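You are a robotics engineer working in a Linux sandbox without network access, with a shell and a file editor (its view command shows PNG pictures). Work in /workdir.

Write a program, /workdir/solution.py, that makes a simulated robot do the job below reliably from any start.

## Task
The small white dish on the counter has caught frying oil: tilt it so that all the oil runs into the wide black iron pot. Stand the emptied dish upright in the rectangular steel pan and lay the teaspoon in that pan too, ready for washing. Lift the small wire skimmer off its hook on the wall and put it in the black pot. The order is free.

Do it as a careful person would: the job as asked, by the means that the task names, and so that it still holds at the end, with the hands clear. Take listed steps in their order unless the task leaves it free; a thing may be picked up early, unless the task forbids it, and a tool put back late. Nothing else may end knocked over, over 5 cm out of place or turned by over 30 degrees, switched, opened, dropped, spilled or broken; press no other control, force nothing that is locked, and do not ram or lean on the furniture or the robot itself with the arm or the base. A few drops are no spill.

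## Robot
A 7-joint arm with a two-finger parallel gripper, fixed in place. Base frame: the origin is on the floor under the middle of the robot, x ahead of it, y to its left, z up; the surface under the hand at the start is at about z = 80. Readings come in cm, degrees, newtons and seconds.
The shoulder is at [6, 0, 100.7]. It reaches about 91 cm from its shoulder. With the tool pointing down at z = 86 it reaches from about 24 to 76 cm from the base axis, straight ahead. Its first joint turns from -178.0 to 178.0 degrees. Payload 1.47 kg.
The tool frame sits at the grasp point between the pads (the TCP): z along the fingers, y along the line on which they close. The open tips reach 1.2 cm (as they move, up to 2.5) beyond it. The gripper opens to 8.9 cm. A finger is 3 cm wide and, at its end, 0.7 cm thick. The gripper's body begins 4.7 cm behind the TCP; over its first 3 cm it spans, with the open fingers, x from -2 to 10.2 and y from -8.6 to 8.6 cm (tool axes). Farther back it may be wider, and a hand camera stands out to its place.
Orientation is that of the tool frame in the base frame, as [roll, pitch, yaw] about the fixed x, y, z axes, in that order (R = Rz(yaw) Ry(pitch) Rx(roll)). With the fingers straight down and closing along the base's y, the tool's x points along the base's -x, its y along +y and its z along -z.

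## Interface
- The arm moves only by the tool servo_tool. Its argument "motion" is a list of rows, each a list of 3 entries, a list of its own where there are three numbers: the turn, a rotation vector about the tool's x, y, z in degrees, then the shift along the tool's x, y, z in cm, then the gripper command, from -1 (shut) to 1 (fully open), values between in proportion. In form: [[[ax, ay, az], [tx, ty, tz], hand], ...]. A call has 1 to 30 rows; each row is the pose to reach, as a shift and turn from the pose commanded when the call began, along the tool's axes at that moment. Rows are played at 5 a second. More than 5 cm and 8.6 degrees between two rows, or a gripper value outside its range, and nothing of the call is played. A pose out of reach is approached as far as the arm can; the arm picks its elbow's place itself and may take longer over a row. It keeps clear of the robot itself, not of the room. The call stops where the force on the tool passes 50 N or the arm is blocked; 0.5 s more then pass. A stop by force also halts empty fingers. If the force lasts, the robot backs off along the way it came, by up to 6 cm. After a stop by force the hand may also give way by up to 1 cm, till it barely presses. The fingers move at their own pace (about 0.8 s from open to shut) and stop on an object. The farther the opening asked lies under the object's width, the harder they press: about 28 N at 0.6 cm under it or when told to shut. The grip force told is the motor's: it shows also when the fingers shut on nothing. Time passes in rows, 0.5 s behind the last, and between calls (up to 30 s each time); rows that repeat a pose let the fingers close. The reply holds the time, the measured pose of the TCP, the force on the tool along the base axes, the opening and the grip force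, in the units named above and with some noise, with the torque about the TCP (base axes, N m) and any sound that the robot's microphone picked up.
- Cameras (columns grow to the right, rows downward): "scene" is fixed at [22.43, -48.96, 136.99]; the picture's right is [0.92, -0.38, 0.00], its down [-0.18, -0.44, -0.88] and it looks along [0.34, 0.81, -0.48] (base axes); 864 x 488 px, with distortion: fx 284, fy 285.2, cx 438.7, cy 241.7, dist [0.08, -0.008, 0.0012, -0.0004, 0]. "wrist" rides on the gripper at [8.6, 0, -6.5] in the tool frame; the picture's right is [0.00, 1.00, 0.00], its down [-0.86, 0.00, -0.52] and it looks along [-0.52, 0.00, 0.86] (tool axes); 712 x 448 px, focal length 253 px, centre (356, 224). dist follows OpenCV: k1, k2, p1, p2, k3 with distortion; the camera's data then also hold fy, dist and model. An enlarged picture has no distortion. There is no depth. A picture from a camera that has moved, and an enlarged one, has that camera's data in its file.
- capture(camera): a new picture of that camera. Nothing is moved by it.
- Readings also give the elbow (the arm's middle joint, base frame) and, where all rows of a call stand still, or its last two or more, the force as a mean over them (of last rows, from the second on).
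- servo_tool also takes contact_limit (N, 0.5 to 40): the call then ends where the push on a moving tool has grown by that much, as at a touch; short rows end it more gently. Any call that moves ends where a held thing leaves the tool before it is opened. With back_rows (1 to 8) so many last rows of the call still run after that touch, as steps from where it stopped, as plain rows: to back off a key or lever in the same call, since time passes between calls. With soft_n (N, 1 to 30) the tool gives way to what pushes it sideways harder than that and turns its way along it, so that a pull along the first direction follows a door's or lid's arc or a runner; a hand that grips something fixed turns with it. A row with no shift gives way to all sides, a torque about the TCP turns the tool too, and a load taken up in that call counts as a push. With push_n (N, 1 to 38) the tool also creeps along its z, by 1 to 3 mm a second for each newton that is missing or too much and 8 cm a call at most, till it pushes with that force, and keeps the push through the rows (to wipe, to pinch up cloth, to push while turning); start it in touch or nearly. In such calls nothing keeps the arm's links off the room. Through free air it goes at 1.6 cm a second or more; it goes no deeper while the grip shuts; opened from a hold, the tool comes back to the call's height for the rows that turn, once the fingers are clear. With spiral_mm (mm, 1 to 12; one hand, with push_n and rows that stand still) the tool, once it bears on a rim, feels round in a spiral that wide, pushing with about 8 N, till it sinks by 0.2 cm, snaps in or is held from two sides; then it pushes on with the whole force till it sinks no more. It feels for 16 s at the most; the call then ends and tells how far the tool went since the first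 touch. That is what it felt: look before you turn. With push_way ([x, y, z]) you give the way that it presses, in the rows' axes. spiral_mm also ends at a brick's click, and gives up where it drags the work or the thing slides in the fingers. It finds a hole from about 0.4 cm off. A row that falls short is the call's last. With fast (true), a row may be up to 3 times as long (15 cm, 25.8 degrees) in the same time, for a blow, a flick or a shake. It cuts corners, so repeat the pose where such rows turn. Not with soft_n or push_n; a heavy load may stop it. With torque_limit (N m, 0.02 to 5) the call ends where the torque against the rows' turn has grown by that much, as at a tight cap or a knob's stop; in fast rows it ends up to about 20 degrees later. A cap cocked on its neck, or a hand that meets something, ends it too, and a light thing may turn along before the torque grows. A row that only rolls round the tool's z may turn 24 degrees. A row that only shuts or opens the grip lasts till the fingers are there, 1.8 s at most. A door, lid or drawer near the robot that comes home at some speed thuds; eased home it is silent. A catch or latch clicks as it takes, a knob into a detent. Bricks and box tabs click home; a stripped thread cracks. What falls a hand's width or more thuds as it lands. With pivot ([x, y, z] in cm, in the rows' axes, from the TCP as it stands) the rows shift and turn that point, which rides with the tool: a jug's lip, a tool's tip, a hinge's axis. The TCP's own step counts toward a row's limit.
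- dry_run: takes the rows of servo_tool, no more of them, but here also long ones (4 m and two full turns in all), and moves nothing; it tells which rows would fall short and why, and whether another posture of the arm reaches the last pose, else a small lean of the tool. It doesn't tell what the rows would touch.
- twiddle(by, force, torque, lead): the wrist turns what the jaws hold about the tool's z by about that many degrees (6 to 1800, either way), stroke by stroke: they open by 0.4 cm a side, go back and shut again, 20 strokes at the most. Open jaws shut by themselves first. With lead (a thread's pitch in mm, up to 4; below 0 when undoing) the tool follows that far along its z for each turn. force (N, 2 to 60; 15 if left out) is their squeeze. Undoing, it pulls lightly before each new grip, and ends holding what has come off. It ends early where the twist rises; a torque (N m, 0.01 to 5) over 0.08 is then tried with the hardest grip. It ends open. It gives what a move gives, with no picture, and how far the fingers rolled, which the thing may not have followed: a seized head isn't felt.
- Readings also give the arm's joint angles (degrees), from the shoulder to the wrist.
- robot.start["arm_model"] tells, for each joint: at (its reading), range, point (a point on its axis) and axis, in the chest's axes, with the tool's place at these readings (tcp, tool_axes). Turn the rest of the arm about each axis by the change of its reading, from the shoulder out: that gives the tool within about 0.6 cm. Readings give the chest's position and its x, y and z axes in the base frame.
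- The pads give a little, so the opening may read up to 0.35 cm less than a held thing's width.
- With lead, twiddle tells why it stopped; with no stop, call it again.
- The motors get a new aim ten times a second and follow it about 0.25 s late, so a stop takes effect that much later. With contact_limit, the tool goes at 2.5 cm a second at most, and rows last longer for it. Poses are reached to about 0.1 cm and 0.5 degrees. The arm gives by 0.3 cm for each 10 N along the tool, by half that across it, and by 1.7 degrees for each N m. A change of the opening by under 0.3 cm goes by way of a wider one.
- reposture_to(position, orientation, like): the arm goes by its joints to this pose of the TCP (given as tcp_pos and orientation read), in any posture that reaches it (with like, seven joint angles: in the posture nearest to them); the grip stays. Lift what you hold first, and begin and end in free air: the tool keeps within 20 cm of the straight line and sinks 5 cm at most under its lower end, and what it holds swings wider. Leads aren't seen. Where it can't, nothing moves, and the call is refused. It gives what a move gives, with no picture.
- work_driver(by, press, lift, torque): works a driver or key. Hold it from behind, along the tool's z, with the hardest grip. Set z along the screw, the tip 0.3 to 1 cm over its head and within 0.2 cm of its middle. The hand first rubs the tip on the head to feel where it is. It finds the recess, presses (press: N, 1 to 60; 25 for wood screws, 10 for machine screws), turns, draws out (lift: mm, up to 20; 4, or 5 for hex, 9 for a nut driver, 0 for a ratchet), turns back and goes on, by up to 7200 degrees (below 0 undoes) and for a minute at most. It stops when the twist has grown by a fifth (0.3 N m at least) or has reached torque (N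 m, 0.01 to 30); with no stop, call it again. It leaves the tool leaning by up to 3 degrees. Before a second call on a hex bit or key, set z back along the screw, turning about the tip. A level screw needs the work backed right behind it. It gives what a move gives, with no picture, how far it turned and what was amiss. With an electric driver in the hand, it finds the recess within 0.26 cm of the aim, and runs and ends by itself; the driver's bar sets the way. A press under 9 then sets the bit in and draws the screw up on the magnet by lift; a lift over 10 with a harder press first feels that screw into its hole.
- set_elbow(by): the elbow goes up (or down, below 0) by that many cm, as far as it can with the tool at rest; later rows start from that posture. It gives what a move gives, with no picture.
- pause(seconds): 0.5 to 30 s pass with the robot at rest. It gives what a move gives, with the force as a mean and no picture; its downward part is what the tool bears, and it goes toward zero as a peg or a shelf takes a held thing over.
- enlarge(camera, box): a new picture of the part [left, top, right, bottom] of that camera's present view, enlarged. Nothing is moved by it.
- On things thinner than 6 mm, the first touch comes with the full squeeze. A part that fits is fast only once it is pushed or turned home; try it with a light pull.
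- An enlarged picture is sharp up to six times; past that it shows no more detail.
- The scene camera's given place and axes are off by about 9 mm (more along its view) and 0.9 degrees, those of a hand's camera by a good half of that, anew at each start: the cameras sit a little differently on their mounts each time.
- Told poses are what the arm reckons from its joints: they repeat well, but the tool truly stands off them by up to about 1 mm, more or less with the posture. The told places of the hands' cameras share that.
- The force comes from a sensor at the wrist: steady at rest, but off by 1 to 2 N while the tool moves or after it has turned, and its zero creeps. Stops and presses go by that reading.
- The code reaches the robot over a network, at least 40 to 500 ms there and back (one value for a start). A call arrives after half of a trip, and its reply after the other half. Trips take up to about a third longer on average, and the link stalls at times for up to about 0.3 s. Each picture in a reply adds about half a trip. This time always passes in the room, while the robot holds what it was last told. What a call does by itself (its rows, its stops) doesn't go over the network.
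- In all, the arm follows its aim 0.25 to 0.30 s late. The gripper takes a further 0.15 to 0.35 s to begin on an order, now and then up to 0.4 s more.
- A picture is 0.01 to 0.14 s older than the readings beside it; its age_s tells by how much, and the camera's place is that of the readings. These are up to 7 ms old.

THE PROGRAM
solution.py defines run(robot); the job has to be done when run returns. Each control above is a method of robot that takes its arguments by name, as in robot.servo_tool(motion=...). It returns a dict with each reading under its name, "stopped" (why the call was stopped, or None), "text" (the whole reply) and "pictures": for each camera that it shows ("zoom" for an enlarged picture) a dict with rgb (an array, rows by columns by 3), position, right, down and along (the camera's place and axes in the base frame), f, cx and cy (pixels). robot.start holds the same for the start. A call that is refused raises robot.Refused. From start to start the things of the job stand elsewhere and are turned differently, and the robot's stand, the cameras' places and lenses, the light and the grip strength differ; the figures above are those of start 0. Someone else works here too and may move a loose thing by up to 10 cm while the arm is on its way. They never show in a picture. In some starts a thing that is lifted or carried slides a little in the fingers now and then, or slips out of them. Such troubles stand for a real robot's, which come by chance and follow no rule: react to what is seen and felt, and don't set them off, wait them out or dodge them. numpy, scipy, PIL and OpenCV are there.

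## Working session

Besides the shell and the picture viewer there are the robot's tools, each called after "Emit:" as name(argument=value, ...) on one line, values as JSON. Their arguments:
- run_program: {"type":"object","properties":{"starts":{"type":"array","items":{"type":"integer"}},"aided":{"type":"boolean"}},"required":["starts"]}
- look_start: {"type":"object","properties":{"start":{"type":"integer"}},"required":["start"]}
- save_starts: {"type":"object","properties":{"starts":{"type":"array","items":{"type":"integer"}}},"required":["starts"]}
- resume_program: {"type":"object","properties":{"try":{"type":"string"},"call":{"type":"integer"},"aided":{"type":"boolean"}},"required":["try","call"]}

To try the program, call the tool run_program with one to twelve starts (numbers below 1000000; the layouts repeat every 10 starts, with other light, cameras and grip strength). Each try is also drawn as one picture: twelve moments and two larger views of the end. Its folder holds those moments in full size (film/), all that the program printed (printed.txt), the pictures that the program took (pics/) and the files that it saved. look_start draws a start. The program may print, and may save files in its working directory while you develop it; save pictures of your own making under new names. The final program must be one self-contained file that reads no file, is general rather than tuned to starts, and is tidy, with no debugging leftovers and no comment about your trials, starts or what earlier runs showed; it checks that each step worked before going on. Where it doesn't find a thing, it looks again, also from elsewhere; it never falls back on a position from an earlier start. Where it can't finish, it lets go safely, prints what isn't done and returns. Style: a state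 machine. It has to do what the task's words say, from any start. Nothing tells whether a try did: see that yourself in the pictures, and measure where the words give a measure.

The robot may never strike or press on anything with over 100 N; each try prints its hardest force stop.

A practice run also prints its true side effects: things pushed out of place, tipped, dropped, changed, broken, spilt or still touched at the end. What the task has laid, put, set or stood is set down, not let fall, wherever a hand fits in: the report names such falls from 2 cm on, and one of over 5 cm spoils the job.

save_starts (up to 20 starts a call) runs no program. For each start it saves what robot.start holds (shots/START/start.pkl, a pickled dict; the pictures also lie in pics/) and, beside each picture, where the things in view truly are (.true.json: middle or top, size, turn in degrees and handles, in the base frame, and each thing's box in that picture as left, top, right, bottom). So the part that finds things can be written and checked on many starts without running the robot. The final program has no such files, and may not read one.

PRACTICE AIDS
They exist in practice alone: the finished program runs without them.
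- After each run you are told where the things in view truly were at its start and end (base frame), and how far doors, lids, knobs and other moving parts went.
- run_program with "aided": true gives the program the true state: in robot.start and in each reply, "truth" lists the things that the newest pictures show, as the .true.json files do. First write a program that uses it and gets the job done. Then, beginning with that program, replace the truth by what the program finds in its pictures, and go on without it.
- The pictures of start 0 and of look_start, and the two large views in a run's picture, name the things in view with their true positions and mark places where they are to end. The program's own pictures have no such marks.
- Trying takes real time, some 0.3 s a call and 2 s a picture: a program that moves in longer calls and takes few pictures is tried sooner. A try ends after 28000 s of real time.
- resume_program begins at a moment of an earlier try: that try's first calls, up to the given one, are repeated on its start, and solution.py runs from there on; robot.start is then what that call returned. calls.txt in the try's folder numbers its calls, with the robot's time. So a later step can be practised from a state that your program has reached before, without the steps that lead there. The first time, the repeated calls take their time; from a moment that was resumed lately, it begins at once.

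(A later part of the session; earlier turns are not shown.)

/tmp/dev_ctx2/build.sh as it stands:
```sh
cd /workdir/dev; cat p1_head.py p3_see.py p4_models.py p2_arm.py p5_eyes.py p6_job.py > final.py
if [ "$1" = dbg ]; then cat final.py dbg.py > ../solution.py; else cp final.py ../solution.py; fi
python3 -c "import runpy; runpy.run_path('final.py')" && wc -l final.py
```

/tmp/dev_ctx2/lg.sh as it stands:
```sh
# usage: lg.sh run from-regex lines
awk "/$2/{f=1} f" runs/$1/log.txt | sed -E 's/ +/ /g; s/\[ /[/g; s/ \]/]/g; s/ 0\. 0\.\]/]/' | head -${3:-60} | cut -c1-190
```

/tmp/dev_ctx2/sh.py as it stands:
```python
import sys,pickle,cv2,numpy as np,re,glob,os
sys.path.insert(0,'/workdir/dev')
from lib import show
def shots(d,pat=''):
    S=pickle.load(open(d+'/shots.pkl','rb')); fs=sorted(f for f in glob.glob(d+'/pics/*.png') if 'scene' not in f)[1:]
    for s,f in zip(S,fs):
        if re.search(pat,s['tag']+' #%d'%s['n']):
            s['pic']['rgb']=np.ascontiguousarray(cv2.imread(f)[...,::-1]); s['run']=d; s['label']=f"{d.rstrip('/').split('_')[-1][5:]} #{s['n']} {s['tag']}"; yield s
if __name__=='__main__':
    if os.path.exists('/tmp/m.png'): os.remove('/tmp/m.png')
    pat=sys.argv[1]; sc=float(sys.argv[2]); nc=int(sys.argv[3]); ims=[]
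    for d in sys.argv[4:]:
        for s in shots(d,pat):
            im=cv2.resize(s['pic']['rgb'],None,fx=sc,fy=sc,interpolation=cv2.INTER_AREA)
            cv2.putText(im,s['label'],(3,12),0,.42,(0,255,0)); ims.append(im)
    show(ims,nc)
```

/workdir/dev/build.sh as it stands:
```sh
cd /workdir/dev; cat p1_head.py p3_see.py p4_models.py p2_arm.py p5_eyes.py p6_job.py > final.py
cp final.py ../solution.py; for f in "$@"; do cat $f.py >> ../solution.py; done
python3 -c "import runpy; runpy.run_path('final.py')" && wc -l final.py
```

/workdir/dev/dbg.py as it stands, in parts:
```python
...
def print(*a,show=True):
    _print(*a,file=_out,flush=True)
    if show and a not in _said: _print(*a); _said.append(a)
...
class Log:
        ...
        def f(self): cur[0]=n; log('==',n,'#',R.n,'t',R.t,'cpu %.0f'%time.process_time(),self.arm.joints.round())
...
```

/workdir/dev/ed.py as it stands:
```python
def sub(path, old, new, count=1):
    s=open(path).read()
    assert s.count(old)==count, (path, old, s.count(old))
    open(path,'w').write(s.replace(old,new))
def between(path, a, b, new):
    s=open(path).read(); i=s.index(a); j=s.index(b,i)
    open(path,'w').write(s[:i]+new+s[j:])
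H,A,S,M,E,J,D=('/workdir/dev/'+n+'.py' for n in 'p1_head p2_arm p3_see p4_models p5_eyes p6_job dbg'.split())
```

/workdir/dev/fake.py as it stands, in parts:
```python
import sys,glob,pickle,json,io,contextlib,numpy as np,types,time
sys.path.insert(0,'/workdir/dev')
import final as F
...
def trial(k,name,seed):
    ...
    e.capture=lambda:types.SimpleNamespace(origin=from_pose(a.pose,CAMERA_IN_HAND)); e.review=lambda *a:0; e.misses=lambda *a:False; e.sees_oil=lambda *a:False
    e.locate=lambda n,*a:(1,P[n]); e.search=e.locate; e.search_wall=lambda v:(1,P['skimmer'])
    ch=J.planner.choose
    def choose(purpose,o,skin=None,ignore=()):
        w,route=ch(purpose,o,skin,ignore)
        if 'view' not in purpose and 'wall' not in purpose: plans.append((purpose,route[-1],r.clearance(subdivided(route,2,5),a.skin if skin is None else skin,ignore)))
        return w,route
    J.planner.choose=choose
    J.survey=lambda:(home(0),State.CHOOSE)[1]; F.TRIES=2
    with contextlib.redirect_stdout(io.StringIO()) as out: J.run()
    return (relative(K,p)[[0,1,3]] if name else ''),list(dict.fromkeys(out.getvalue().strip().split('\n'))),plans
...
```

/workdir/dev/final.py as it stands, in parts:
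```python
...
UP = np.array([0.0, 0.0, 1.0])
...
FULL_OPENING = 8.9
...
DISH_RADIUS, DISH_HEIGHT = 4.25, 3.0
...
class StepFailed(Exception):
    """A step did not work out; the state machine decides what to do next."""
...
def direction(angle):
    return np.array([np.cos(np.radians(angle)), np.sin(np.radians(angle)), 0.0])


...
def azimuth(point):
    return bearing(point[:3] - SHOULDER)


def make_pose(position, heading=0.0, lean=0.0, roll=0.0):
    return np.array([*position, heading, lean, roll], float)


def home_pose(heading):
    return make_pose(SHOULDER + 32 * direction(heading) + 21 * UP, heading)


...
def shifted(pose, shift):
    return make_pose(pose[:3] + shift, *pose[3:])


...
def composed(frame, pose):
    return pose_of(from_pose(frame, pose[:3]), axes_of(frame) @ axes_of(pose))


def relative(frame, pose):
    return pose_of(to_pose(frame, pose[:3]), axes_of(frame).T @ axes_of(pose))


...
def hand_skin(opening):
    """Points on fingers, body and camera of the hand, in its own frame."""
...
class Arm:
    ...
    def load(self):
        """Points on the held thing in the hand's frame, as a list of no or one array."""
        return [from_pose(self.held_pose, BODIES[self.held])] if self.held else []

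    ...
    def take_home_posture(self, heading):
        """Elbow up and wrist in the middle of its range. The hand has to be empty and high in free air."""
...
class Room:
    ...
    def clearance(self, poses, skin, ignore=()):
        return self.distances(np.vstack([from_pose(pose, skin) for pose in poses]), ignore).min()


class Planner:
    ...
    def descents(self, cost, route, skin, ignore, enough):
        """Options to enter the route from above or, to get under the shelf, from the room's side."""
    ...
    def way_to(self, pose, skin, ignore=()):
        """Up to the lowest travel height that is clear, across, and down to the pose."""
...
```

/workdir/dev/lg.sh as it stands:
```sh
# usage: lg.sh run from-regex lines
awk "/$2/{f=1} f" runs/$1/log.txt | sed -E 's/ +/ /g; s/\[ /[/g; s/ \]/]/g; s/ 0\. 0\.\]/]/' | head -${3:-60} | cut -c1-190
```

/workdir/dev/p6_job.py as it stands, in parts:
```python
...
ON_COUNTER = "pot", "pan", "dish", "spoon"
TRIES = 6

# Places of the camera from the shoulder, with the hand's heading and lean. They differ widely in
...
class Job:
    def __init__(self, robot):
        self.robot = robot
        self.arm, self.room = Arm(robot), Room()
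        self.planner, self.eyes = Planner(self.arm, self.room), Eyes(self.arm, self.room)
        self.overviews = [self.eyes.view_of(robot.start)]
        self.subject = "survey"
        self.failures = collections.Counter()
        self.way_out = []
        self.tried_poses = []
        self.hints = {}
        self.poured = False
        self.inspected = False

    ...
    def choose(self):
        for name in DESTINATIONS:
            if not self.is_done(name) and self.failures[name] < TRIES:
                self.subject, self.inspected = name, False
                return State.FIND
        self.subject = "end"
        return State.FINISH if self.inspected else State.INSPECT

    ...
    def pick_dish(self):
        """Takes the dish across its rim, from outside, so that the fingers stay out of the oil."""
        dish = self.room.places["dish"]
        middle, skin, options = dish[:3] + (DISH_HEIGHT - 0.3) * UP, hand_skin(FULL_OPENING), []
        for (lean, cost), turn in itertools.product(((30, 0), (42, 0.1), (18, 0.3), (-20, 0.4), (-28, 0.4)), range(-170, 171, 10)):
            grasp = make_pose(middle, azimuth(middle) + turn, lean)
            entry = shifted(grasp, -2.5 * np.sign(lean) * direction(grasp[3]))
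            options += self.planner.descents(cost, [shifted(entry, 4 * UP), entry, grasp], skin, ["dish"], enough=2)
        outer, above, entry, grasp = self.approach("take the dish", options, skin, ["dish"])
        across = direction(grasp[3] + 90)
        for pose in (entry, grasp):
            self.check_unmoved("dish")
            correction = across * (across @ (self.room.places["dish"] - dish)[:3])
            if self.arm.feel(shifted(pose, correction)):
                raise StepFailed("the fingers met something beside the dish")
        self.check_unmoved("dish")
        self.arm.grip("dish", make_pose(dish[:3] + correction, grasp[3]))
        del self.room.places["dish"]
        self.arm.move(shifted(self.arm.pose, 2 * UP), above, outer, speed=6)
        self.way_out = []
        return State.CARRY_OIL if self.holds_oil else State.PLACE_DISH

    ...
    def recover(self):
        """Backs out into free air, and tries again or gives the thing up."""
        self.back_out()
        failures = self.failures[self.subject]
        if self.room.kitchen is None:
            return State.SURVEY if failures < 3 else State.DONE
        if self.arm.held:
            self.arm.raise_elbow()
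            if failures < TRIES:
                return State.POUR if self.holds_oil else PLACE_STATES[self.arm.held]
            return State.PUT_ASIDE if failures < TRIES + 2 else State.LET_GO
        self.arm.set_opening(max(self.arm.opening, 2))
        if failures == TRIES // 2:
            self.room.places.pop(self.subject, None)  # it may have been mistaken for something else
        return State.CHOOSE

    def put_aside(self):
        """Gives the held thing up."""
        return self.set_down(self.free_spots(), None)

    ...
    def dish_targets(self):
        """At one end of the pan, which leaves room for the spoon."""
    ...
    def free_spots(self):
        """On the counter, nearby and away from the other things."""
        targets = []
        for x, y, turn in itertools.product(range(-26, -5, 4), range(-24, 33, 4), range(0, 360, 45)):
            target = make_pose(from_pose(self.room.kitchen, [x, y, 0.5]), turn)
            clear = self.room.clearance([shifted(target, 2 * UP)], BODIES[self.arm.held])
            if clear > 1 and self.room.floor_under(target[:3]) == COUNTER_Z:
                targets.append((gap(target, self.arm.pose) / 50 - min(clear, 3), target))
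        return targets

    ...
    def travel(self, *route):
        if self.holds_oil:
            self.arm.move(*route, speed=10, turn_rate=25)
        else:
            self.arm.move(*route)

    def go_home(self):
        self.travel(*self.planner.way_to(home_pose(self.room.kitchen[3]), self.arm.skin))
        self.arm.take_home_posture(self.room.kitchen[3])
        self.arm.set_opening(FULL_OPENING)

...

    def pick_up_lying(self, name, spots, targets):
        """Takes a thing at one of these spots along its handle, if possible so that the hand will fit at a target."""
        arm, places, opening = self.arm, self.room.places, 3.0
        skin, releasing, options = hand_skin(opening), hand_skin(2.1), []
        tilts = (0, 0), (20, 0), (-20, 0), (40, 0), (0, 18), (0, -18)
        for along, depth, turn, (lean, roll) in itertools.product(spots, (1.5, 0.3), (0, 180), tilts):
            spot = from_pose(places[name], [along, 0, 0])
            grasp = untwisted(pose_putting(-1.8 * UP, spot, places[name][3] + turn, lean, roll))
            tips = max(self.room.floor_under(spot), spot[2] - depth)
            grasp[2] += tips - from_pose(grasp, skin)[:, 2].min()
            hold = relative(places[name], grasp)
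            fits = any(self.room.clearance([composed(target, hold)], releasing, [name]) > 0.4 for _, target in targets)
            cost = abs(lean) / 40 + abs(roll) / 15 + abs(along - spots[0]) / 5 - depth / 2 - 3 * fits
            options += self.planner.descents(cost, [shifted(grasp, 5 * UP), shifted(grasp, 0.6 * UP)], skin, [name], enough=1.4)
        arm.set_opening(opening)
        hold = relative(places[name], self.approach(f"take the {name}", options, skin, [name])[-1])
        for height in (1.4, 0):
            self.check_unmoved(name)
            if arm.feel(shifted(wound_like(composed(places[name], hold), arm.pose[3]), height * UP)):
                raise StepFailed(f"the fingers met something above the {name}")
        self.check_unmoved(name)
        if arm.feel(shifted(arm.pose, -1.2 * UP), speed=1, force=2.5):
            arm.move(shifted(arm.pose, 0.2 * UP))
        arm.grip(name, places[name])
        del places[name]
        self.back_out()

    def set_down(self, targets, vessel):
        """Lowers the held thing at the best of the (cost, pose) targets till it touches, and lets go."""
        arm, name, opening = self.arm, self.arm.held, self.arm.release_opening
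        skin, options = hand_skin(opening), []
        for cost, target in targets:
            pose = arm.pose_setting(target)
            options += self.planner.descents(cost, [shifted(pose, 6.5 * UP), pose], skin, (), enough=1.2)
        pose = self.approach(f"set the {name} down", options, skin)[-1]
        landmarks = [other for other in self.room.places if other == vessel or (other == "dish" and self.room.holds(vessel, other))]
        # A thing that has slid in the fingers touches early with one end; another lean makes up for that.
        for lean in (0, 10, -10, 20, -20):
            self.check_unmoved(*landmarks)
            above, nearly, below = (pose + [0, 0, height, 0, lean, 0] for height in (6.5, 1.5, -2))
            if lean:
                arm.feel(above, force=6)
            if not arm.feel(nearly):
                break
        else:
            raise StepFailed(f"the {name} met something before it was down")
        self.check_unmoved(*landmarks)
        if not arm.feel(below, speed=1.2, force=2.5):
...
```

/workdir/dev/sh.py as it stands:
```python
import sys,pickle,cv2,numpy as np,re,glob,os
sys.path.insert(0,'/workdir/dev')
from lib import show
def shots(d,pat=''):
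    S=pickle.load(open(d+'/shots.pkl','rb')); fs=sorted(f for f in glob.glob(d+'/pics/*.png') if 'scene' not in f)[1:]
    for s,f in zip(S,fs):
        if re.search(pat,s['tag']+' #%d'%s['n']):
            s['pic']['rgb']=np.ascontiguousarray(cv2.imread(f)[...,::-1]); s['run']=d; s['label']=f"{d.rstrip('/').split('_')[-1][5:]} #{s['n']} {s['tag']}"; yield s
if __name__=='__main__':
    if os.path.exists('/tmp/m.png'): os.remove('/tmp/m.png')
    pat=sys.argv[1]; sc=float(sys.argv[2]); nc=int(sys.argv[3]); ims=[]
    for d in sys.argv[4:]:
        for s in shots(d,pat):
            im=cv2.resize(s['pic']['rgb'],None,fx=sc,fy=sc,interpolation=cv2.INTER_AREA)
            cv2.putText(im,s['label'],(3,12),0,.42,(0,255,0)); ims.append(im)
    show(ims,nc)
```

```bash
cd /workdir/dev; cat > /tmp/e.py <<'E'
import sys; sys.path.insert(0,'/workdir/dev')
from ed import *
sub(J,'''        middle, skin, options = dish[:3] + (DISH_HEIGHT - 0.3) * UP, hand_skin(FULL_OPENING), []
        for (lean, cost), turn in itertools.product(((30, 0), (42, 0.1), (18, 0.3), (-20, 0.4), (-28, 0.4)), range(-170, 171, 10)):
            grasp = make_pose(middle, azimuth(middle) + turn, lean)
            entry = shifted(grasp, -2.5 * np.sign(lean) * direction(grasp[3]))
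            options += self.planner.descents(cost, [shifted(entry, 4 * UP), entry, grasp], skin, ["dish"], enough=2)
''','''        rim, skin, targets, options = (DISH_HEIGHT - 0.3) * UP, hand_skin(FULL_OPENING), self.dish_targets(), []
        for lean, cost in DISH_LEAN_COSTS.items():
            cost -= 3 * self.will_fit("dish", make_pose(rim, 0, lean), targets, skin)
            for turn in range(-170, 171, 10):
                grasp = make_pose(dish[:3] + rim, azimuth(dish) + turn, lean)
                entry = shifted(grasp, -2.5 * np.sign(lean) * direction(grasp[3]))
                options += self.planner.descents(cost, [shifted(entry, 4 * UP), entry, grasp], skin, ["dish"], enough=2)
''')
sub(J,'''TRIES = 6
''','''DISH_LEAN_COSTS = {30: 0, 42: 0.1, 18: 0.3, -20: 0.4, -28: 0.4, 54: 1.5, -36: 1.5}
SET_DOWN_HEIGHT = 6.5
TRIES = 8
''')
sub(J,'''            hold = relative(places[name], grasp)
            fits = any(self.room.clearance([composed(target, hold)], releasing, [name]) > 0.4 for _, target in targets)
''','''            fits = self.will_fit(name, relative(places[name], grasp), targets, releasing)
''')
sub(J,'''    def pick_up_lying(self''','''    def will_fit(self, name, hold, targets, skin):
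        """Whether the hand, with that pose on the thing, has room to lower it at one of the targets."""
        poses = (composed(target, hold) for _, target in targets)
        return any(self.room.clearance([pose, shifted(pose, SET_DOWN_HEIGHT * UP)], skin, [name]) > 0.4 for pose in poses)

    def pick_up_lying(self''')
sub(J,'''[shifted(pose, 6.5 * UP), pose]''','''[shifted(pose, SET_DOWN_HEIGHT * UP), pose]''')
sub(J,'''for height in (6.5, 1.5, -2))''','''for height in (SET_DOWN_HEIGHT, 1.5, -2))''')
sub(J,'''(0, 0), (20, 0), (-20, 0), (40, 0), (0, 18), (0, -18)''','''(0, 0), (20, 0), (-20, 0), (40, 0), (-30, 0), (0, 18), (0, -18)''')
sub(J,'''        self.way_out = []
        self.tried_poses = []
''','''        self.failures_with_this_hold = 0
        self.way_out = []
        self.tried_poses = []
''')
sub(J,'''                self.subject, self.inspected = name, False
''','''                self.subject, self.inspected, self.failures_with_this_hold = name, False, 0
''')
sub(J,'''            if failures < TRIES:
''','''            self.failures_with_this_hold += 1
            if failures < TRIES and self.failures_with_this_hold < 3:
''')
sub(J,'''        """Gives the held thing up."""''','''        """Frees the hand, to take the thing in another way or to give it up."""''')
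E
python3 /tmp/e.py; bash build.sh dbg; cd ..; sed -i 's/F.TRIES=2/F.TRIES=5/' dev/fake.py; export OMP_NUM_THREADS=1 OPENBLAS_NUM_THREADS=1; time timeout 570 python3 dev/fake.py "[(1,'pan',1),(2,'pan',1),(9,'dish',1),(0,'',0)]" v 2>&1 | cut -c1-200
```

```text
1431 final.py
(1, 'pan', 1) [-0.2 21.8 82.3] PLACE_DISH: NO WAY set the dish down -> The job 
      take the dish [ 35.2  -0.8  82.7  38.5 -28.    0. ] 2.4
      the pot [ 62.2  -4.6  95.  -79.7 -28.    0. ] 6.1
      pour [ 62.   -6.9  99.2 -94.7  62.    0. ] 2.5
      set the dish down [ 41.1  31.1  83.2  45.  -28.   -0. ] 1.3
      take the dish [ 41.1  31.1  83.2  71.5 -28.    0. ] 3.0
      set the dish down [ 57.9  23.8  83.1 160.  -35.    0. ] 0.4
      take the spoon [ 24.9  24.7  83.4 110.2 -30.    0. ] 2.1
      set the spoon down [ 56.7  31.2  83.4 202.3 -30.    0. ] 0.8
      take the skimmer [ 78.6  14.8 133.1  10.9 106.    0. ] 3.5
      set the skimmer down [63.5 -4.8 85.7 -3.3 25.7 11.9] 4.0
(2, 'pan', 1) [ -3.   23.2 160.2] PLACE_SPOON: NO WAY set the spoon down -> Not done
      take the dish [  27.1    7.3   82.7 -100.8   30.     0. ] 2.5
      the pot [ 60.4  -2.5  95.  -92.7  30.    0. ] 5.5
      pour [  60.7   -1.4   99.2 -107.7  -75.     0. ] 3.6
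      set the dish down [49.9 37.3 83.1 10.  30.  -0. ] 0.4
      take the spoon [ 28.9  19.3  83.4 -72.5 -20.    0. ] 2.1
      set the spoon down [ 43.6  24.   83.5   0.  -20.    0. ] 2.2
      take the spoon [ 43.6  24.   83.4   0.  -20.    0. ] 2.1
      set the spoon down [ 38.9  41.9  83.   45.  -20.    0. ] 1.7
      take the skimmer [ 79.   19.7 133.   14.3 106.    0. ] 3.0
      set the skimmer down [61.7 -2.8 85.6 -4.3 25.5 15.7] 3.9
(9, 'dish', 1) [ 3.9 16.  -7.1] PICK_DISH: NO WAY take the dish -> Not done
      take the spoon [36.7  8.2 83.  59.   0.   0. ] 2.1
      set the spoon down [32.  26.4 83.  40.8  0.   0. ] 2.0
      take the skimmer [ 78.7  14.6 133.1  10.7 106.    0. ] 3.6
      set the skimmer down [62.  -7.8 85.7 -3.3 25.7 11.7] 4.0
(0, '', 0)   -> The job 
      take the dish [ 47.   20.   82.7 -94.   30.    0. ] 2.2
      the pot [ 60.6   2.5  95.  -87.4  30.    0. ] 5.6
      pour [ 60.2   3.6  97.2 -72.4 -75.    0. ] 2.5
      set the dish down [47.6 36.2 83.1 10.  30.   0. ] 0.5
      take the spoon [ 32.1  12.   83.  -10.8   0.    0. ] 2.1
      set the spoon down [ 38.4  40.6  83.  119.3   0.    0. ] 2.0
      take the skimmer [ 78.8  24.6 133.1  17.7 106.    0. ] 3.2
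      set the skimmer down [62.   2.6 85.6  9.7 25.2 19.2] 3.8
4 cases 3 with trouble
real	3m57.242s
user	6m37.169s
sys	0m0.566s
```

```bash
cd /workdir/dev; cat > inj3.py <<'E'

def inject(job,robot):
    rng=np.random.default_rng(int(np.asarray(robot.start['pictures']['wrist']['rgb']).sum()))
    lean=[54,-36][rng.integers(2)]; DISH_LEAN_COSTS[lean]=-6; st=['place_dish','place_spoon','place_skimmer'][rng.integers(3)]; n=[0]; f=getattr(job,st)
    print('inject',lean,st)
    def g():
        n[0]+=1
        if n[0]<4: raise StepFailed('injected')
        return f()
    setattr(job,st,g)
E
bash build.sh dbg inj3
```

```text
1431 final.py
```

Emit:
run_program(starts=[80,81,82,83,85,86,89], aided=true)

```text
start 80: the program ran to its end; ended at 178 s after 89 calls; force stops 0; side effects: none; picture: runs/016_start80/film.png
truly, at the start (base frame, cm): dip dish middle [47.0, 20.0, 81.5], turned -90.0 degrees; iron pot middle [60.5, 2.5, 84.8], turned 0.0 degrees; steel pan middle [41.8, 39.0, 82.0], turned -25.0 degrees; teaspoon middle [31.8, 12.1, 80.7], turned -10.0 degrees; small skimmer middle [84.1, 25.0, 130.6], turned -90.0 degrees; dial middle [32.0, -6.0, 84.8], turned to 0.0 degrees (shut 0.0, open 355.0); kitchen timer middle [32.0, -6.0, 81.7], turned -90.0 degrees
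truly, at the end (base frame, cm): dip dish middle [46.4, 37.1, 81.9], turned -36.0 degrees; iron pot middle [60.5, 2.5, 84.8], turned 0.0 degrees; steel pan middle [41.8, 39.0, 82.0], turned -25.0 degrees; teaspoon middle [31.8, 12.1, 80.7], turned -10.0 degrees; small skimmer middle [84.1, 25.0, 130.6], turned -90.0 degrees; dial middle [32.0, -6.0, 84.8], turned to 0.0 degrees (shut 0.0, open 355.0); kitchen timer middle [32.0, -6.0, 81.7], turned -90.0 degrees
truly, parts that move: dial turns from 0 (shut) to 355 (open) degrees: 0 at the start, 0 to 0 on the way, 0 at the end
inject 54 place_spoon
FIND: a move was cut short (out of reach)
INSPECT: a move was cut short (out of reach)
FINISH: a move was cut short (out of reach)
Not done: the spoon has not been set down in the pan; the skimmer has not been set down in the pot

start 81: the program ran to its end; ended at 477 s after 241 calls; force stops 0; side effects: none; picture: runs/016_start81/film.png
truly, at the start (base frame, cm): dip dish middle [35.3, -0.8, 81.5], turned 5.0 degrees; iron pot middle [62.2, -4.7, 84.8], turned 156.0 degrees; steel pan middle [51.8, 31.2, 82.0], turned 90.0 degrees; teaspoon middle [26.0, 21.9, 80.7], turned -70.0 degrees; small skimmer middle [84.1, 15.0, 130.6], turned -90.0 degrees; dial middle [32.0, -16.0, 84.8], turned to 0.0 degrees (shut 0.0, open 355.0)
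truly, at the end (base frame, cm): dip dish middle [51.8, 25.9, 81.9], turned -7.0 degrees; iron pot middle [62.2, -4.7, 84.8], turned 156.0 degrees; steel pan middle [51.8, 31.2, 82.0], turned 90.0 degrees; teaspoon middle [50.8, 35.1, 81.1], turned 60.0 degrees; small skimmer middle [62.9, -4.6, 84.8], turned -90.0 degrees; dial middle [32.0, -16.0, 84.8], turned to 0.0 degrees (shut 0.0, open 355.0); kitchen timer middle [32.0, -16.0, 81.7], turned -90.0 degrees
truly, parts that move: dial turns from 0 (shut) to 355 (open) degrees: 0 at the start, 0 to 0 on the way, 0 at the end; left fryer power button slides from 0 (shut) to 4 (open) mm: -0 at the start, -0 to -0 on the way, -0 at the end; left fryer thermostat turns from 0 (shut) to 270 (open) degrees: 0 at the start, 0 to 0 on the way, 0 at the end
inject -36 place_dish
PICK_DISH: the dish has slipped out of the fingers
PLACE_DISH: injected
PICK_SPOON: the spoon has slipped out of the fingers
The job is done.

start 82: the program ran to its end; ended at 348 s after 139 calls; force stops 0; side effects: none; picture: runs/016_start82/film.png
truly, at the start (base frame, cm): dip dish middle [27.2, 7.3, 81.5], turned -126.0 degrees; iron pot middle [60.5, -2.5, 84.8], turned 0.0 degrees; steel pan middle [48.9, 37.6, 82.0], turned -13.0 degrees; teaspoon middle [28.2, 21.7, 80.7], turned 107.0 degrees; small skimmer middle [84.1, 20.0, 130.6], turned -90.0 degrees; dial middle [32.0, -11.0, 84.8], turned to 0.0 degrees (shut 0.0, open 355.0); kitchen timer middle [32.0, -11.0, 81.7], turned -90.0 degrees
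truly, at the end (base frame, cm): dip dish middle [42.8, 39.0, 81.9], turned -27.0 degrees; iron pot middle [60.5, -2.5, 84.8], turned 0.0 degrees; steel pan middle [48.9, 37.6, 82.0], turned -13.0 degrees; teaspoon middle [52.4, 36.9, 81.1], turned 131.0 degrees; small skimmer middle [65.0, 15.3, 98.9], turned -72.0 degrees; dial middle [32.0, -11.0, 84.8], turned to 0.0 degrees (shut 0.0, open 355.0); kitchen timer middle [32.0, -11.0, 81.7], turned -90.0 degrees
truly, parts that move: dial turns from 0 (shut) to 355 (open) degrees: 0 at the start, 0 to 0 on the way, 0 at the end; left fryer power button slides from 0 (shut) to 4 (open) mm: -0 at the start, -0 to -0 on the way, -0 at the end
inject -36 place_skimmer
PLACE_SKIMMER: injected
PUT_ASIDE: there is no clear way to set the skimmer down
Not done: the skimmer has not been set down in the pot

start 83: the program ran to its end; ended at 172 s after 94 calls; force stops 0; side effects: none; picture: runs/016_start83/film.png
truly, at the start (base frame, cm): dip dish middle [47.0, 5.0, 81.5], turned -90.0 degrees; iron pot middle [60.5, -12.5, 84.8], turned 0.0 degrees; steel pan middle [37.6, 24.6, 82.0], turned -1.0 degrees; teaspoon middle [28.4, -3.9, 80.7], turned 20.0 degrees; small skimmer middle [84.1, 10.0, 130.6], turned -90.0 degrees; dial middle [32.0, -21.0, 84.8], turned to 0.0 degrees (shut 0.0, open 355.0)
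truly, at the end (base frame, cm): dip dish middle [37.3, -9.8, 81.5], turned -142.0 degrees; iron pot middle [60.5, -12.5, 84.8], turned 0.0 degrees; steel pan middle [37.6, 24.6, 82.0], turned -1.0 degrees; teaspoon middle [28.4, -3.9, 80.7], turned 20.0 degrees; small skimmer middle [84.1, 10.0, 130.6], turned -90.0 degrees; dial middle [32.0, -21.0, 84.8], turned to 0.0 degrees (shut 0.0, open 355.0); kitchen timer middle [32.0, -21.0, 81.7], turned -90.0 degrees
truly, parts that move: dial turns from 0 (shut) to 355 (open) degrees: 0 at the start, 0 to 0 on the way, 0 at the end
inject 54 place_dish
PLACE_DISH: injected
FIND: a move was cut short (out of reach)
INSPECT: a move was cut short (out of reach)
FINISH: a move was cut short (out of reach)
Not done: the dish has not been set down in the pan; the spoon has not been set down in the pan; the skimmer has not been set down in the pot

start 85: the program ran to its end; ended at 539 s after 212 calls; force stops 0; side effects: none; picture: runs/016_start85/film.png
truly, at the start (base frame, cm): dip dish middle [58.7, 8.4, 81.5], turned 104.0 degrees; iron pot middle [65.5, -12.5, 84.8], turned 0.0 degrees; steel pan middle [49.5, 29.7, 82.0], turned -3.0 degrees; teaspoon middle [33.6, -7.7, 80.7], turned 79.0 degrees; small skimmer middle [89.1, 10.0, 130.6], turned -90.0 degrees
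truly, at the end (base frame, cm): dip dish middle [41.9, 2.1, 81.5], turned -121.0 degrees; iron pot middle [65.5, -12.5, 84.8], turned 0.0 degrees; steel pan middle [49.5, 29.7, 82.0], turned -2.0 degrees; teaspoon middle [52.4, 29.7, 81.1], turned 33.0 degrees; small skimmer middle [69.4, 7.9, 98.3], turned -78.0 degrees; dial middle [37.0, -21.0, 84.8], turned to 0.0 degrees (shut 0.0, open 355.0)
truly, parts that move: dial turns from 0 (shut) to 355 (open) degrees: 0 at the start, 0 to 0 on the way, 0 at the end; left fryer power button slides from 0 (shut) to 4 (open) mm: -0 at the start, -0 to -0 on the way, -0 at the end; left fryer thermostat turns from 0 (shut) to 270 (open) degrees: 0 at the start, 0 to 0 on the way, 0 at the end
inject -36 place_skimmer
POUR: there is no clear way to pour
PLACE_SKIMMER: injected
PUT_ASIDE: there is no clear way to set the skimmer down
Not done: the dish has not been set down in the pan; the skimmer has not been set down in the pot; the oil is not poured

start 86: the program ran to its end; ended at 348 s after 183 calls; force stops 0; side effects: none; picture: runs/016_start86/film.png
truly, at the start (base frame, cm): dip dish middle [40.8, -12.8, 81.5], turned 8.0 degrees; iron pot middle [41.0, -44.5, 84.8], turned -45.0 degrees; steel pan middle [51.9, 3.5, 82.0], turned 145.0 degrees; teaspoon middle [29.5, -19.7, 80.7], turned 176.0 degrees; small skimmer middle [73.6, -45.4, 130.6], turned -135.0 degrees
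truly, at the end (base frame, cm): dip dish middle [56.2, 0.6, 81.9], turned -118.0 degrees; iron pot middle [41.0, -44.5, 84.8], turned -45.0 degrees; steel pan middle [51.9, 3.5, 82.0], turned 145.0 degrees; teaspoon middle [48.8, 5.9, 81.1], turned -180.0 degrees; small skimmer middle [41.6, -45.0, 84.8], turned -134.0 degrees; dial middle [14.8, -30.4, 84.8], turned to 0.0 degrees (shut 0.0, open 355.0); kitchen timer middle [14.8, -30.4, 81.7], turned -135.0 degrees
truly, parts that move: dial turns from 0 (shut) to 355 (open) degrees: 0 at the start, 0 to 0 on the way, 0 at the end
inject 54 place_dish
PLACE_DISH: injected
The job is done.

start 89: the program ran to its end; ended at 353 s after 187 calls; force stops 0; side effects: none; picture: runs/016_start89/film.png
truly, at the start (base frame, cm): dip dish middle [55.9, 25.4, 81.5], turned -2.0 degrees; iron pot middle [60.5, -7.5, 84.8], turned 0.0 degrees; steel pan middle [35.7, 26.7, 82.0], turned 5.0 degrees; teaspoon middle [36.5, 8.2, 80.7], turned 60.0 degrees; small skimmer middle [84.1, 15.0, 130.6], turned -90.0 degrees; dial middle [32.0, -16.0, 84.8], turned to 0.0 degrees (shut 0.0, open 355.0)
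truly, at the end (base frame, cm): dip dish middle [40.8, 27.1, 81.9], turned -129.0 degrees; iron pot middle [60.5, -7.5, 84.8], turned 0.0 degrees; steel pan middle [35.7, 26.7, 82.0], turned 5.0 degrees; teaspoon middle [31.3, 26.3, 81.1], turned 47.0 degrees; small skimmer middle [61.2, -7.5, 84.8], turned -90.0 degrees; dial middle [32.0, -16.0, 84.8], turned to 0.0 degrees (shut 0.0, open 355.0); kitchen timer middle [32.0, -16.0, 81.7], turned -90.0 degrees
truly, parts that move: dial turns from 0 (shut) to 355 (open) degrees: 0 at the start, 0 to 0 on the way, 0 at the end; left fryer power button slides from 0 (shut) to 4 (open) mm: -0 at the start, -0 to -0 on the way, -0 at the end
inject 54 place_spoon
PLACE_SPOON: injected
The job is done.
```

```bash
cd /workdir; for s in 80 83; do grep -n -m1 -B8 -A8 "REACH" runs/016_start$s/log.txt | sed -E 's/ +/ /g; s/contact_force.*joint angles/ q/' | cut -c1-260; echo; done; grep -A12 -m2 "== FIND" runs/016_start83/log.txt | tail -12 | sed -E 's/ +/ /g; s/contact_force.*joint angles/ q/' | cut -c1-260; python3 - <<'E'
import pickle,numpy as np
M=pickle.load(open('runs/016_start80/moves.pkl','rb'))
for kw,r,last in M[-24:-16]: print(len(kw['motion']),np.round(kw['motion'][0][0],1),np.round(kw['motion'][0][1],1),np.round(kw['motion'][-1][1],1),r['tcp_pos'],r['joint angles'])
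E
```

```text
47- pic # 51 check_unmoved [46.2 36.9 84.6 50. 54. -0. ]
48- # 52 servo_tool stopped in row 9: the force on the tool [46.27, 36.96, 83.13] 8.45 [-0.3, -0.3, 0.0] []
49- plan get a view 174 [37.4 28.8 99.1 42.5 25. 0. ] z 99.1 cpu 0.4
50- pic # 57 view_from_above [37.4 28.8 99.1 42.5 25. 0. ]
51- review pan 0.49 ok [ 41.7 39. 80. 155.1 0. 0. ] err [-0.13 -0.01]
52- look_near dish 0.60 ok [46.3 37.1 80.4 50.1 0. 0. ] err [-0.15 0. ]
53-== CHOOSE # 57 t 137.9 cpu 28 [ -65. -49. 68. 122. -113. -71. 120.]
54-== FIND # 57 t 137.9 cpu 28 [ -65. -49. 68. 122. -113. -71. 120.]
55: # 58 REACH time_s: 142.7 tcp_pos: [37.87, 5.2, 117.69] orientation: [179.9, -4.2, 7.6]  q: [-87.2, -5.7, 88.9, 81.0, -173.9, -94.9, 175.1] elbow: [11.09, 3.11, 129.91] out of reach, approached as far 
56-FIND: a move was cut short (out of reach)
57-== RECOVER # 58 t 142.7 cpu 28 [ -87. -6. 89. 81. -174. -95. 175.]
58-== CHOOSE # 58 t 142.7 cpu 28 [ -87. -6. 89. 81. -174. -95. 175.]
59-== FIND # 58 t 142.7 cpu 28 [ -87. -6. 89. 81. -174. -95. 175.]
60- # 59 REACH time_s: 144.6 tcp_pos: [37.93, 5.04, 117.74] orientation: [179.9, -4.2, 7.6]  q: [-88.7, -5.9, 89.9, 80.8, -173.7, -95.0, 174.5] elbow: [11.19, 3.12, 129.81] out of reach, approached as far
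61-FIND: a move was cut short (out of reach)
62-== RECOVER # 59 t 144.6 cpu 28 [ -89. -6. 90. 81. -174. -95. 174.]
63-== CHOOSE # 59 t 144.6 cpu 28 [ -89. -6. 90. 81. -174. -95. 174.]

35- look_near pot 0.50 ok [ 60.7 -12.5 80. 0.1 0. 0. ] err [ 0.18 -0.02]
36- plan pour 79 [ 58.7 -11.4 93.2 -27.9 -36. 0. ] z 95.0 cpu 4.7
37- pic # 37 check_unmoved [ 55.2 -9.6 90.7 -27.9 54. 0. ]
38- check pot 0.48 share 0.72 [ 60.6 -12.4 80. 0.1 0. 0. ] err [0.06 0.05]
39- # 38 SLID dish [-1.36 -0. -0.76] tilt 85 at [ 57.3 -10.7 93.4] w 8.24 t 93.1
40- pic # 41 pour [ 55.2 -9.6 94.7 -27.9 54. 0. ]
41-PLACE_DISH: injected
42-== RECOVER # 41 t 103.8 cpu 27 [-94. -38. 74. 151. -47. -24. 77.]
43: # 42 REACH time_s: 106.6 tcp_pos: [55.2, -9.58, 94.76] orientation: [-180.0, -53.9, -28.0]  q: [-88.1, -13.7, 93.1, 151.1, 46.1, -23.7, -11.8] elbow: [11.0, 7.39, 129.09] out of reach, approached as fa
44-PLACE_DISH: injected
45-== RECOVER # 42 t 106.6 cpu 27 [-88. -14. 93. 151. 46. -24. -12.]
46- # 43 REACH time_s: 108.0 tcp_pos: [55.19, -9.57, 94.72] orientation: [-179.9, -53.9, -28.1]  q: [-98.1, -7.4, 106.0, 148.6, 57.4, -28.2, -25.1] elbow: [11.68, 4.39, 129.61] out of reach, approached as f
47-PLACE_DISH: injected
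48-== RECOVER # 43 t 108.0 cpu 27 [-98. -7. 106. 149. 57. -28. -25.]
49- # 44 REACH time_s: 109.0 tcp_pos: [55.18, -9.58, 94.72] orientation: [-180.0, -53.9, -28.0]  q: [-98.1, -7.4, 106.0, 148.6, 57.3, -28.2, -25.0] elbow: [11.68, 4.39, 129.61] out of reach, approached as f
50-== PUT_ASIDE # 44 t 109.0 cpu 27 [-98. -7. 106. 149. 57. -28. -25.]
51- plan set the dish down 114 [ 37.2 -10. 83.2 -90. 54. 0. ] z 95.0 cpu 0.8

 # 58 REACH time_s: 135.6 tcp_pos: [37.46, 0.3, 117.89] orientation: [179.8, -4.3, -13.2]  q: [-107.4, 3.4, 113.4, 82.4, 175.2, -94.9, -161.6] elbow: [10.72, -1.1, 130.11] out of reach, approached as 
FIND: a move was cut short (out of reach)
== RECOVER # 58 t 135.6 cpu 30 [-107. 3. 113. 82. 175. -95. -162.]
== CHOOSE # 58 t 135.6 cpu 30 [-107. 3. 113. 82. 175. -95. -162.]
== FIND # 58 t 135.6 cpu 30 [-107. 3. 113. 82. 175. -95. -162.]
 # 59 REACH time_s: 136.6 tcp_pos: [37.57, 0.27, 117.86] orientation: [-179.7, -4.3, -12.8]  q: [-107.4, 3.4, 112.7, 82.3, 175.9, -94.8, -162.5] elbow: [10.71, -1.19, 130.1] out of reach, approached as 
FIND: a move was cut short (out of reach)
== RECOVER # 59 t 136.6 cpu 30 [-107. 3. 113. 82. 176. -95. -162.]
== CHOOSE # 59 t 136.6 cpu 30 [-107. 3. 113. 82. 176. -95. -162.]
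== FIND # 59 t 136.6 cpu 30 [-107. 3. 113. 82. 176. -95. -162.]
 # 60 REACH time_s: 137.6 tcp_pos: [37.57, 0.28, 117.86] orientation: [-179.7, -4.3, -12.3]  q: [-107.3, 3.4, 112.7, 82.3, 175.9, -94.7, -163.0] elbow: [10.71, -1.19, 130.1] out of reach, approached as 
FIND: a move was cut short (out of reach)
5 [-0.  -0.5  0.7] [-0.   0.5 -0.4] [-0.   4.3 -3.7] [37.82, 4.24, 117.96] [-80.9, -5.3, 81.4, 81.3, -174.4, -94.6, 174.8]
5 [-0.  -0.5  0.7] [ 0.   0.5 -0.4] [ 0.   4.2 -3.7] [37.82, 4.24, 117.96] [-80.9, -5.3, 81.5, 81.3, -174.4, -94.6, 174.9]
5 [-0.  -0.6  0.7] [ 0.   0.5 -0.4] [ 0.   4.2 -3.7] [37.82, 4.19, 117.94] [-80.8, -5.5, 81.1, 81.3, -174.3, -94.6, 175.0]
5 [-0.  -0.5  0.7] [ 0.   0.5 -0.4] [ 0.   4.2 -3.8] [37.83, 4.14, 117.95] [-80.9, -5.4, 81.2, 81.3, -174.3, -94.6, 175.1]
5 [-0.  -0.6  0.7] [ 0.   0.5 -0.4] [ 0.1  4.1 -3.7] [37.76, 4.06, 117.96] [-80.1, -5.8, 79.6, 81.5, -173.8, -94.6, 174.4]
5 [-0.  -0.5  0.7] [ 0.   0.4 -0.4] [ 0.1  4.  -3.7] [37.83, 3.97, 117.96] [-80.7, -5.3, 80.8, 81.3, -174.3, -94.6, 174.8]
5 [-0.  -0.5  0.7] [ 0.   0.4 -0.4] [ 0.1  3.9 -3.7] [37.78, 3.92, 117.96] [-80.3, -5.6, 79.9, 81.5, -174.1, -94.6, 174.5]
5 [-0.  -0.5  0.7] [ 0.   0.4 -0.4] [ 0.1  3.9 -3.7] [37.78, 3.92, 117.97] [-80.3, -5.6, 79.9, 81.4, -174.1, -94.6, 174.5]
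```

```bash
cd /workdir/dev; cat > /tmp/e.py <<'E'
import sys; sys.path.insert(0,'/workdir/dev')
from ed import *
sub(J,'''        self.travel(*self.planner.way_to(home_pose(self.room.kitchen[3]), self.arm.skin))
        self.arm.take_home_posture(self.room.kitchen[3])
''','''        """Rises toward home as far as the joints allow. From free air, a change of posture does the rest."""
        home = home_pose(self.room.kitchen[3])
        for angles in (home[3:], self.arm.pose[3:]):
            with contextlib.suppress(StepFailed):
                self.travel(*self.planner.way_to(make_pose(home[:3], *angles), self.arm.skin))
            if self.room.clearance([self.arm.pose], self.arm.skin) > 12:
                break
        else:
            raise StepFailed("the hand does not get into free air")
        self.arm.take_home_posture(home[3])
''')
sub(J,'''[x, y, 0.5]), turn)''','''[x, y, 1.2]), turn)''')
E
python3 /tmp/e.py; bash build.sh dbg inj3; grep -E "==|plan" ../runs/016_start85/log.txt | sed -E 's/ +/ /g' | head -24
```

```text
1439 final.py
== SURVEY # 0 t 0 cpu 1 [ 72. -42. -30. 99. -22. 117. -141.]
== CHOOSE # 13 t 22.8 cpu 16 [ 25. -57. -14. 141. -20. 67. 18.]
== FIND # 13 t 22.8 cpu 16 [ 25. -57. -14. 141. -20. 67. 18.]
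 plan get a view 146 [ 50. 7.1 100.5 9.1 15. 0. ] z 100.5 cpu 0.1
== PICK_DISH # 18 t 46.0 cpu 17 [ 4. -17. 5. 132. 2. 49. -1.]
 plan take the dish 68 [ 58.6 8.4 82.7 149.1 -36. 0. ] z 95.0 cpu 0.5
== CARRY_OIL # 29 t 70.3 cpu 20 [ 11. 7. 5. 133. -65. 29. -78.]
 plan the pot 86 [ 65.4 -12.4 95. 123.2 -36. 0. ] z 104.0 cpu 0.4
== POUR # 31 t 77.5 cpu 20 [ 1. 15. -6. 111. -44. 40. -97.]
== RECOVER # 32 t 77.5 cpu 35 [ 1. 15. -6. 111. -44. 40. -97.]
== POUR # 33 t 93.0 cpu 35 [ 1. 15. -6. 111. -44. 40. -97.]
== RECOVER # 34 t 93.0 cpu 48 [ 1. 15. -6. 111. -44. 40. -97.]
== POUR # 35 t 108.2 cpu 48 [ 1. 15. -6. 111. -44. 40. -97.]
== RECOVER # 36 t 108.2 cpu 61 [ 1. 15. -6. 111. -44. 40. -97.]
== PUT_ASIDE # 37 t 122.5 cpu 61 [ 1. 15. -6. 111. -44. 40. -97.]
 plan set the dish down 175 [ 46. 2.1 83.2 45. -36. -0. ] z 95.0 cpu 0.3
 plan get a view 179 [ 40.3 -4.3 100.6 48. 15. 0. ] z 100.6 cpu 0.1
== CHOOSE # 50 t 147.4 cpu 64 [ 8. -34. -20. 143. 2. 62. -58.]
== FIND # 50 t 147.4 cpu 64 [ 8. -34. -20. 143. 2. 62. -58.]
 plan get a view 176 [ 56.1 -12.9 109.5 3.3 15. 0. ] z 109.5 cpu 0.1
 plan get a view 193 [ 40.1 29. 109.5 4.4 15. 0. ] z 109.5 cpu 0.2
 plan get a view 179 [ 37.1 1.6 100.5 2.9 15. 0. ] z 100.5 cpu 0.1
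== PICK_DISH # 61 t 165.8 cpu 67 [ 6. -46. -3. 153. -2. 58. 1.]
 plan take the dish 159 [ 45.8 2.1 82.7 73. -36. 0. ] z 95.0 cpu 0.2
```

Emit:
run_program(starts=[80,82,83], aided=true)

```text
start 80: the program ran to its end; ended at 402 s after 187 calls; force stops 0; side effects: none; picture: runs/017_start80/film.png
truly, at the start (base frame, cm): dip dish middle [47.0, 20.0, 81.5], turned -90.0 degrees; iron pot middle [60.5, 2.5, 84.8], turned 0.0 degrees; steel pan middle [41.8, 39.0, 82.0], turned -25.0 degrees; teaspoon middle [31.8, 12.1, 80.7], turned -10.0 degrees; small skimmer middle [84.1, 25.0, 130.6], turned -90.0 degrees; dial middle [32.0, -6.0, 84.8], turned to 0.0 degrees (shut 0.0, open 355.0); kitchen timer middle [32.0, -6.0, 81.7], turned -90.0 degrees
truly, at the end (base frame, cm): dip dish middle [35.9, 41.8, 81.9], turned -47.0 degrees; iron pot middle [60.5, 2.5, 84.8], turned 0.0 degrees; steel pan middle [41.8, 39.0, 82.0], turned -25.0 degrees; teaspoon middle [45.1, 37.6, 81.1], turned 10.0 degrees; small skimmer middle [61.0, 2.8, 84.8], turned -75.0 degrees; dial middle [32.0, -6.0, 84.8], turned to 0.0 degrees (shut 0.0, open 355.0); kitchen timer middle [32.0, -6.0, 81.7], turned -90.0 degrees
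truly, parts that move: dial turns from 0 (shut) to 355 (open) degrees: 0 at the start, 0 to 0 on the way, 0 at the end
inject -36 place_spoon
PLACE_SPOON: injected
The job is done.

start 82: the program ran to its end; ended at 435 s after 197 calls; force stops 0; side effects: none; picture: runs/017_start82/film.png
truly, at the start (base frame, cm): dip dish middle [27.2, 7.3, 81.5], turned -126.0 degrees; iron pot middle [60.5, -2.5, 84.8], turned 0.0 degrees; steel pan middle [48.9, 37.6, 82.0], turned -13.0 degrees; teaspoon middle [28.2, 21.7, 80.7], turned 107.0 degrees; small skimmer middle [84.1, 20.0, 130.6], turned -90.0 degrees; dial middle [32.0, -11.0, 84.8], turned to 0.0 degrees (shut 0.0, open 355.0); kitchen timer middle [32.0, -11.0, 81.7], turned -90.0 degrees
truly, at the end (base frame, cm): dip dish middle [55.3, 36.1, 81.9], turned -104.0 degrees; iron pot middle [60.5, -2.5, 84.8], turned 0.0 degrees; steel pan middle [48.9, 37.6, 82.0], turned -13.0 degrees; teaspoon middle [45.6, 38.4, 81.1], turned 22.0 degrees; small skimmer middle [61.4, -2.5, 84.9], turned -90.0 degrees; dial middle [32.0, -11.0, 84.8], turned to 0.0 degrees (shut 0.0, open 355.0); kitchen timer middle [32.0, -11.0, 81.7], turned -90.0 degrees
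truly, parts that move: dial turns from 0 (shut) to 355 (open) degrees: 0 at the start, 0 to 0 on the way, 0 at the end; left fryer power button slides from 0 (shut) to 4 (open) mm: -0 at the start, -0 to -0 on the way, -0 at the end
inject 54 place_skimmer
POUR: there is still oil in the dish
PLACE_SKIMMER: injected
The job is done.

start 83: the program ran to its end; ended at 541 s after 261 calls; force stops 0; side effects: spilled 3 ml or g; something was spilt; picture: runs/017_start83/film.png
truly, at the start (base frame, cm): dip dish middle [47.0, 5.0, 81.5], turned -90.0 degrees; iron pot middle [60.5, -12.5, 84.8], turned 0.0 degrees; steel pan middle [37.6, 24.6, 82.0], turned -1.0 degrees; teaspoon middle [28.4, -3.9, 80.7], turned 20.0 degrees; small skimmer middle [84.1, 10.0, 130.6], turned -90.0 degrees; dial middle [32.0, -21.0, 84.8], turned to 0.0 degrees (shut 0.0, open 355.0)
truly, at the end (base frame, cm): dip dish middle [42.9, 24.6, 81.9], turned -131.0 degrees; iron pot middle [60.5, -12.5, 84.8], turned 0.0 degrees; steel pan middle [37.6, 24.6, 82.0], turned -1.0 degrees; teaspoon middle [34.0, 24.4, 81.1], turned 144.0 degrees; small skimmer middle [61.2, -12.6, 85.0], turned -105.0 degrees; dial middle [32.0, -21.0, 84.8], turned to 0.0 degrees (shut 0.0, open 355.0)
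truly, parts that move: dial turns from 0 (shut) to 355 (open) degrees: 0 at the start, 0 to 0 on the way, 0 at the end
inject 54 place_skimmer
CARRY_OIL: the dish has slipped out of the fingers
PLACE_SKIMMER: injected
PICK_SKIMMER: the skimmer is not where it was
The job is done.
```

```bash
cd /workdir; bash dev/lg.sh 017_start83 'grip dish' 22 | grep -v -E "review|check |pic #|get a view|== (CHOOSE|RECOVER)"; echo; bash dev/lg.sh 017_start82 'grip dish' 32 | grep -v -E "review|check |pic #|get a view|== (CHOOSE|RECOVER)"; bash dev/lg.sh 017_start83 '== PUT_ASIDE' 62 | grep -v -E "review|pic #|get a view|== (CHOOSE|RECOVER)"; python3 dev/sh.py 'POUR pour' 0.6 3 runs/017_start82 runs/017_start83 runs/017_start80
```

```text
 grip dish 8.35 [-2.18 0. -1.59 -0. -54. 0.]
 # 29 in hand dish [-2.13 -0.04 -1.34] tilt 0 at [44.9 6.5 84.2] w 8.32 t 66.0
== CARRY_OIL # 29 t 66.0 cpu 18 [-51. -51. 83. 166. -20. -0. 92.]
 plan the pot 88 [60.7 -12.5 95. -27.9 54. 0.] z 95.0 cpu 0.4
 # 31 servo_tool stopped in row 10: the held thing left t [47.23, 3.51, 94.99] 0.0 [-0.9, 0.0, -0.4] []
 # 31 SLID dish [-12.96 1.12 -5.15] tilt 0 at [44.8 6.3 81.5] w 0.0 t 69.3
CARRY_OIL: the dish has slipped out of the fingers
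== FIND # 32 t 70.8 cpu 18 [-41. -45. 58. 163. -25. 8. 77.]
 look_near pot 0.57 ok [60.6 -12.4 80. 0.1] err [0.06 0.06]
 look_near pan 0.59 ok [37.7 24.6 80. -1.2] err [0.12 0.]

 grip dish 8.32 [-2.18 0. -1.59 0. -54. -0.]
 # 29 in hand dish [-0.87 -0.04 -0.8] tilt 1 at [26.4 9.6 85.5] w 8.32 t 71.9
== CARRY_OIL # 29 t 71.9 cpu 20 [-2. -23. 66. 156. -21. 70. 140.]
 plan the pot 88 [60.5 -2.4 95. -62.5 54. 0.] z 95.0 cpu 0.2
== POUR # 31 t 78.7 cpu 20 [-25. 14. 43. 119. -74. 67. 122.]
 look_near pot 0.50 ok [60.4 -2.4 80. 0.1] err [-0.05 0.05]
 plan pour 81 [58.5 -1.2 93.2 -32.6 -36. 0.] z 95.0 cpu 2.0
POUR: there is still oil in the dish
 # 42 REACH time_s: 109.3 tcp_pos: [55.14, 0.93, 94.74] orientation: [179.9, -53.7, -32.3] contact_force: [0.0, 0.2, -1.1] moment: [-0.03, -0.02, -0.02] gripper_width: 8.32 gripper_force: 27
== POUR # 42 t 109.3 cpu 24 [-34. -11. 41. 143. -86. 25. 117.]
 look_near pot 0.50 ok [60.4 -2.4 80. 0.1] err [-0.08 0.1]
 plan pour 81 [58.5 -1.2 95.2 -32.5 -36. 0.] z 96.7 cpu 2.7
== PLACE_DISH # 52 t 138.6 cpu 29 [-32. -15. 38. 143. -80. 24. 110.]
 look_near pan 0.55 ok [48.9 37.7 80. 167.1] err [0.02 0.09]
 plan set the dish down 38 [55.4 36. 83.1 -50. 47. 0.] z 95.0 cpu 1.6
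 # 63 servo_tool stopped in row 8: the force on the tool [55.41, 36.07, 83.36] 8.32 [-0.1, 0.0, 0.3] []
 # 64 servo_tool MOVED dish [55.4 36.1 82.2] [55.3 36.1 81.9] -104.0 0 tcp [55.41, 36.06, 83.36] 165.2
== PUT_ASIDE # 145 t 301.8 cpu 45 [24. -6. -15. 94. -3. 47. 2.]
 plan set the skimmer down 79 [49.8 10.4 82.2 42.9 15.9 7.5] z 104.0 cpu 0.3
 # 154 servo_tool stopped in row 5: the force on the tool [49.88, 10.41, 82.88] 0.77 [-0.5, 0.1, 0.5] []
 # 155 servo_tool MOVED skimmer [49.2 9.9 82.2] [49.2 10.2 80.7] -44.0 90 tcp [49.9, 10.44, 82.95] 321.9
 look_near skimmer 0.48 ok [49.1 10.2 81.9 46. -0.1 -0.4] err [-0.05 0.02]
== FIND # 159 t 327.9 cpu 48 [20. -32. -15. 125. 1. 74. -37.]
 look_near pot 0.56 ok [60.6 -12.5 80. 0.1] err [0.11 0.05]
 look_near pan 0.57 ok [37.7 24.6 80. -1.2] err [0.11 -0.01]
 look_near skimmer 0.46 ok [49.1 10.3 81.9 46. -0.1 -0.4] err [-0.08 0.08]
== PICK_SKIMMER # 171 t 348.2 cpu 51 [6. -36. 5. 129. 4. 72. -4.]
 plan take the skimmer 42 [50.2 11.4 83.4 -134.] z 95.0 cpu 0.3
 check skimmer 0.28 share 0.66 [48.3 9.3 81.9 47.4 -0.1 -0.4] err [-0.85 -0.89]
PICK_SKIMMER: the skimmer is not where it was
== FIND # 178 t 365.0 cpu 53 [-18. 5. 32. 128. -3. 48. 150.]
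 look_near pot 0.56 ok [60.6 -12.5 80. 0.1] err [0.11 0.03]
 look_near pan 0.56 ok [37.7 24.6 80. -1.2] err [0.14 -0.01]
 plan see the wall 2 [55.2 0.1 129.3 0.1 100. 0.] z 129.3 cpu 0.1
 <genexpr> skimmer 0.16 NO [80. 15. 114. 0.1 90. 0.] err [30.75 4.8]
 plan see the wall 2 [55. 11.9 129.3 13.7 100. 0.] z 129.3 cpu 0.1
 <genexpr> skimmer 0.16 NO [86. 27.2 119.4 0.1 90. 0.] err [36.77 16.96]
 plan see the wall 2 [55. -11.8 129.3 -13.5 100. 0.] z 129.3 cpu 0.1
 <genexpr> skimmer 0.13 NO [85.4 23.1 119.8 0.1 90. 0.] err [36.21 12.92]
```

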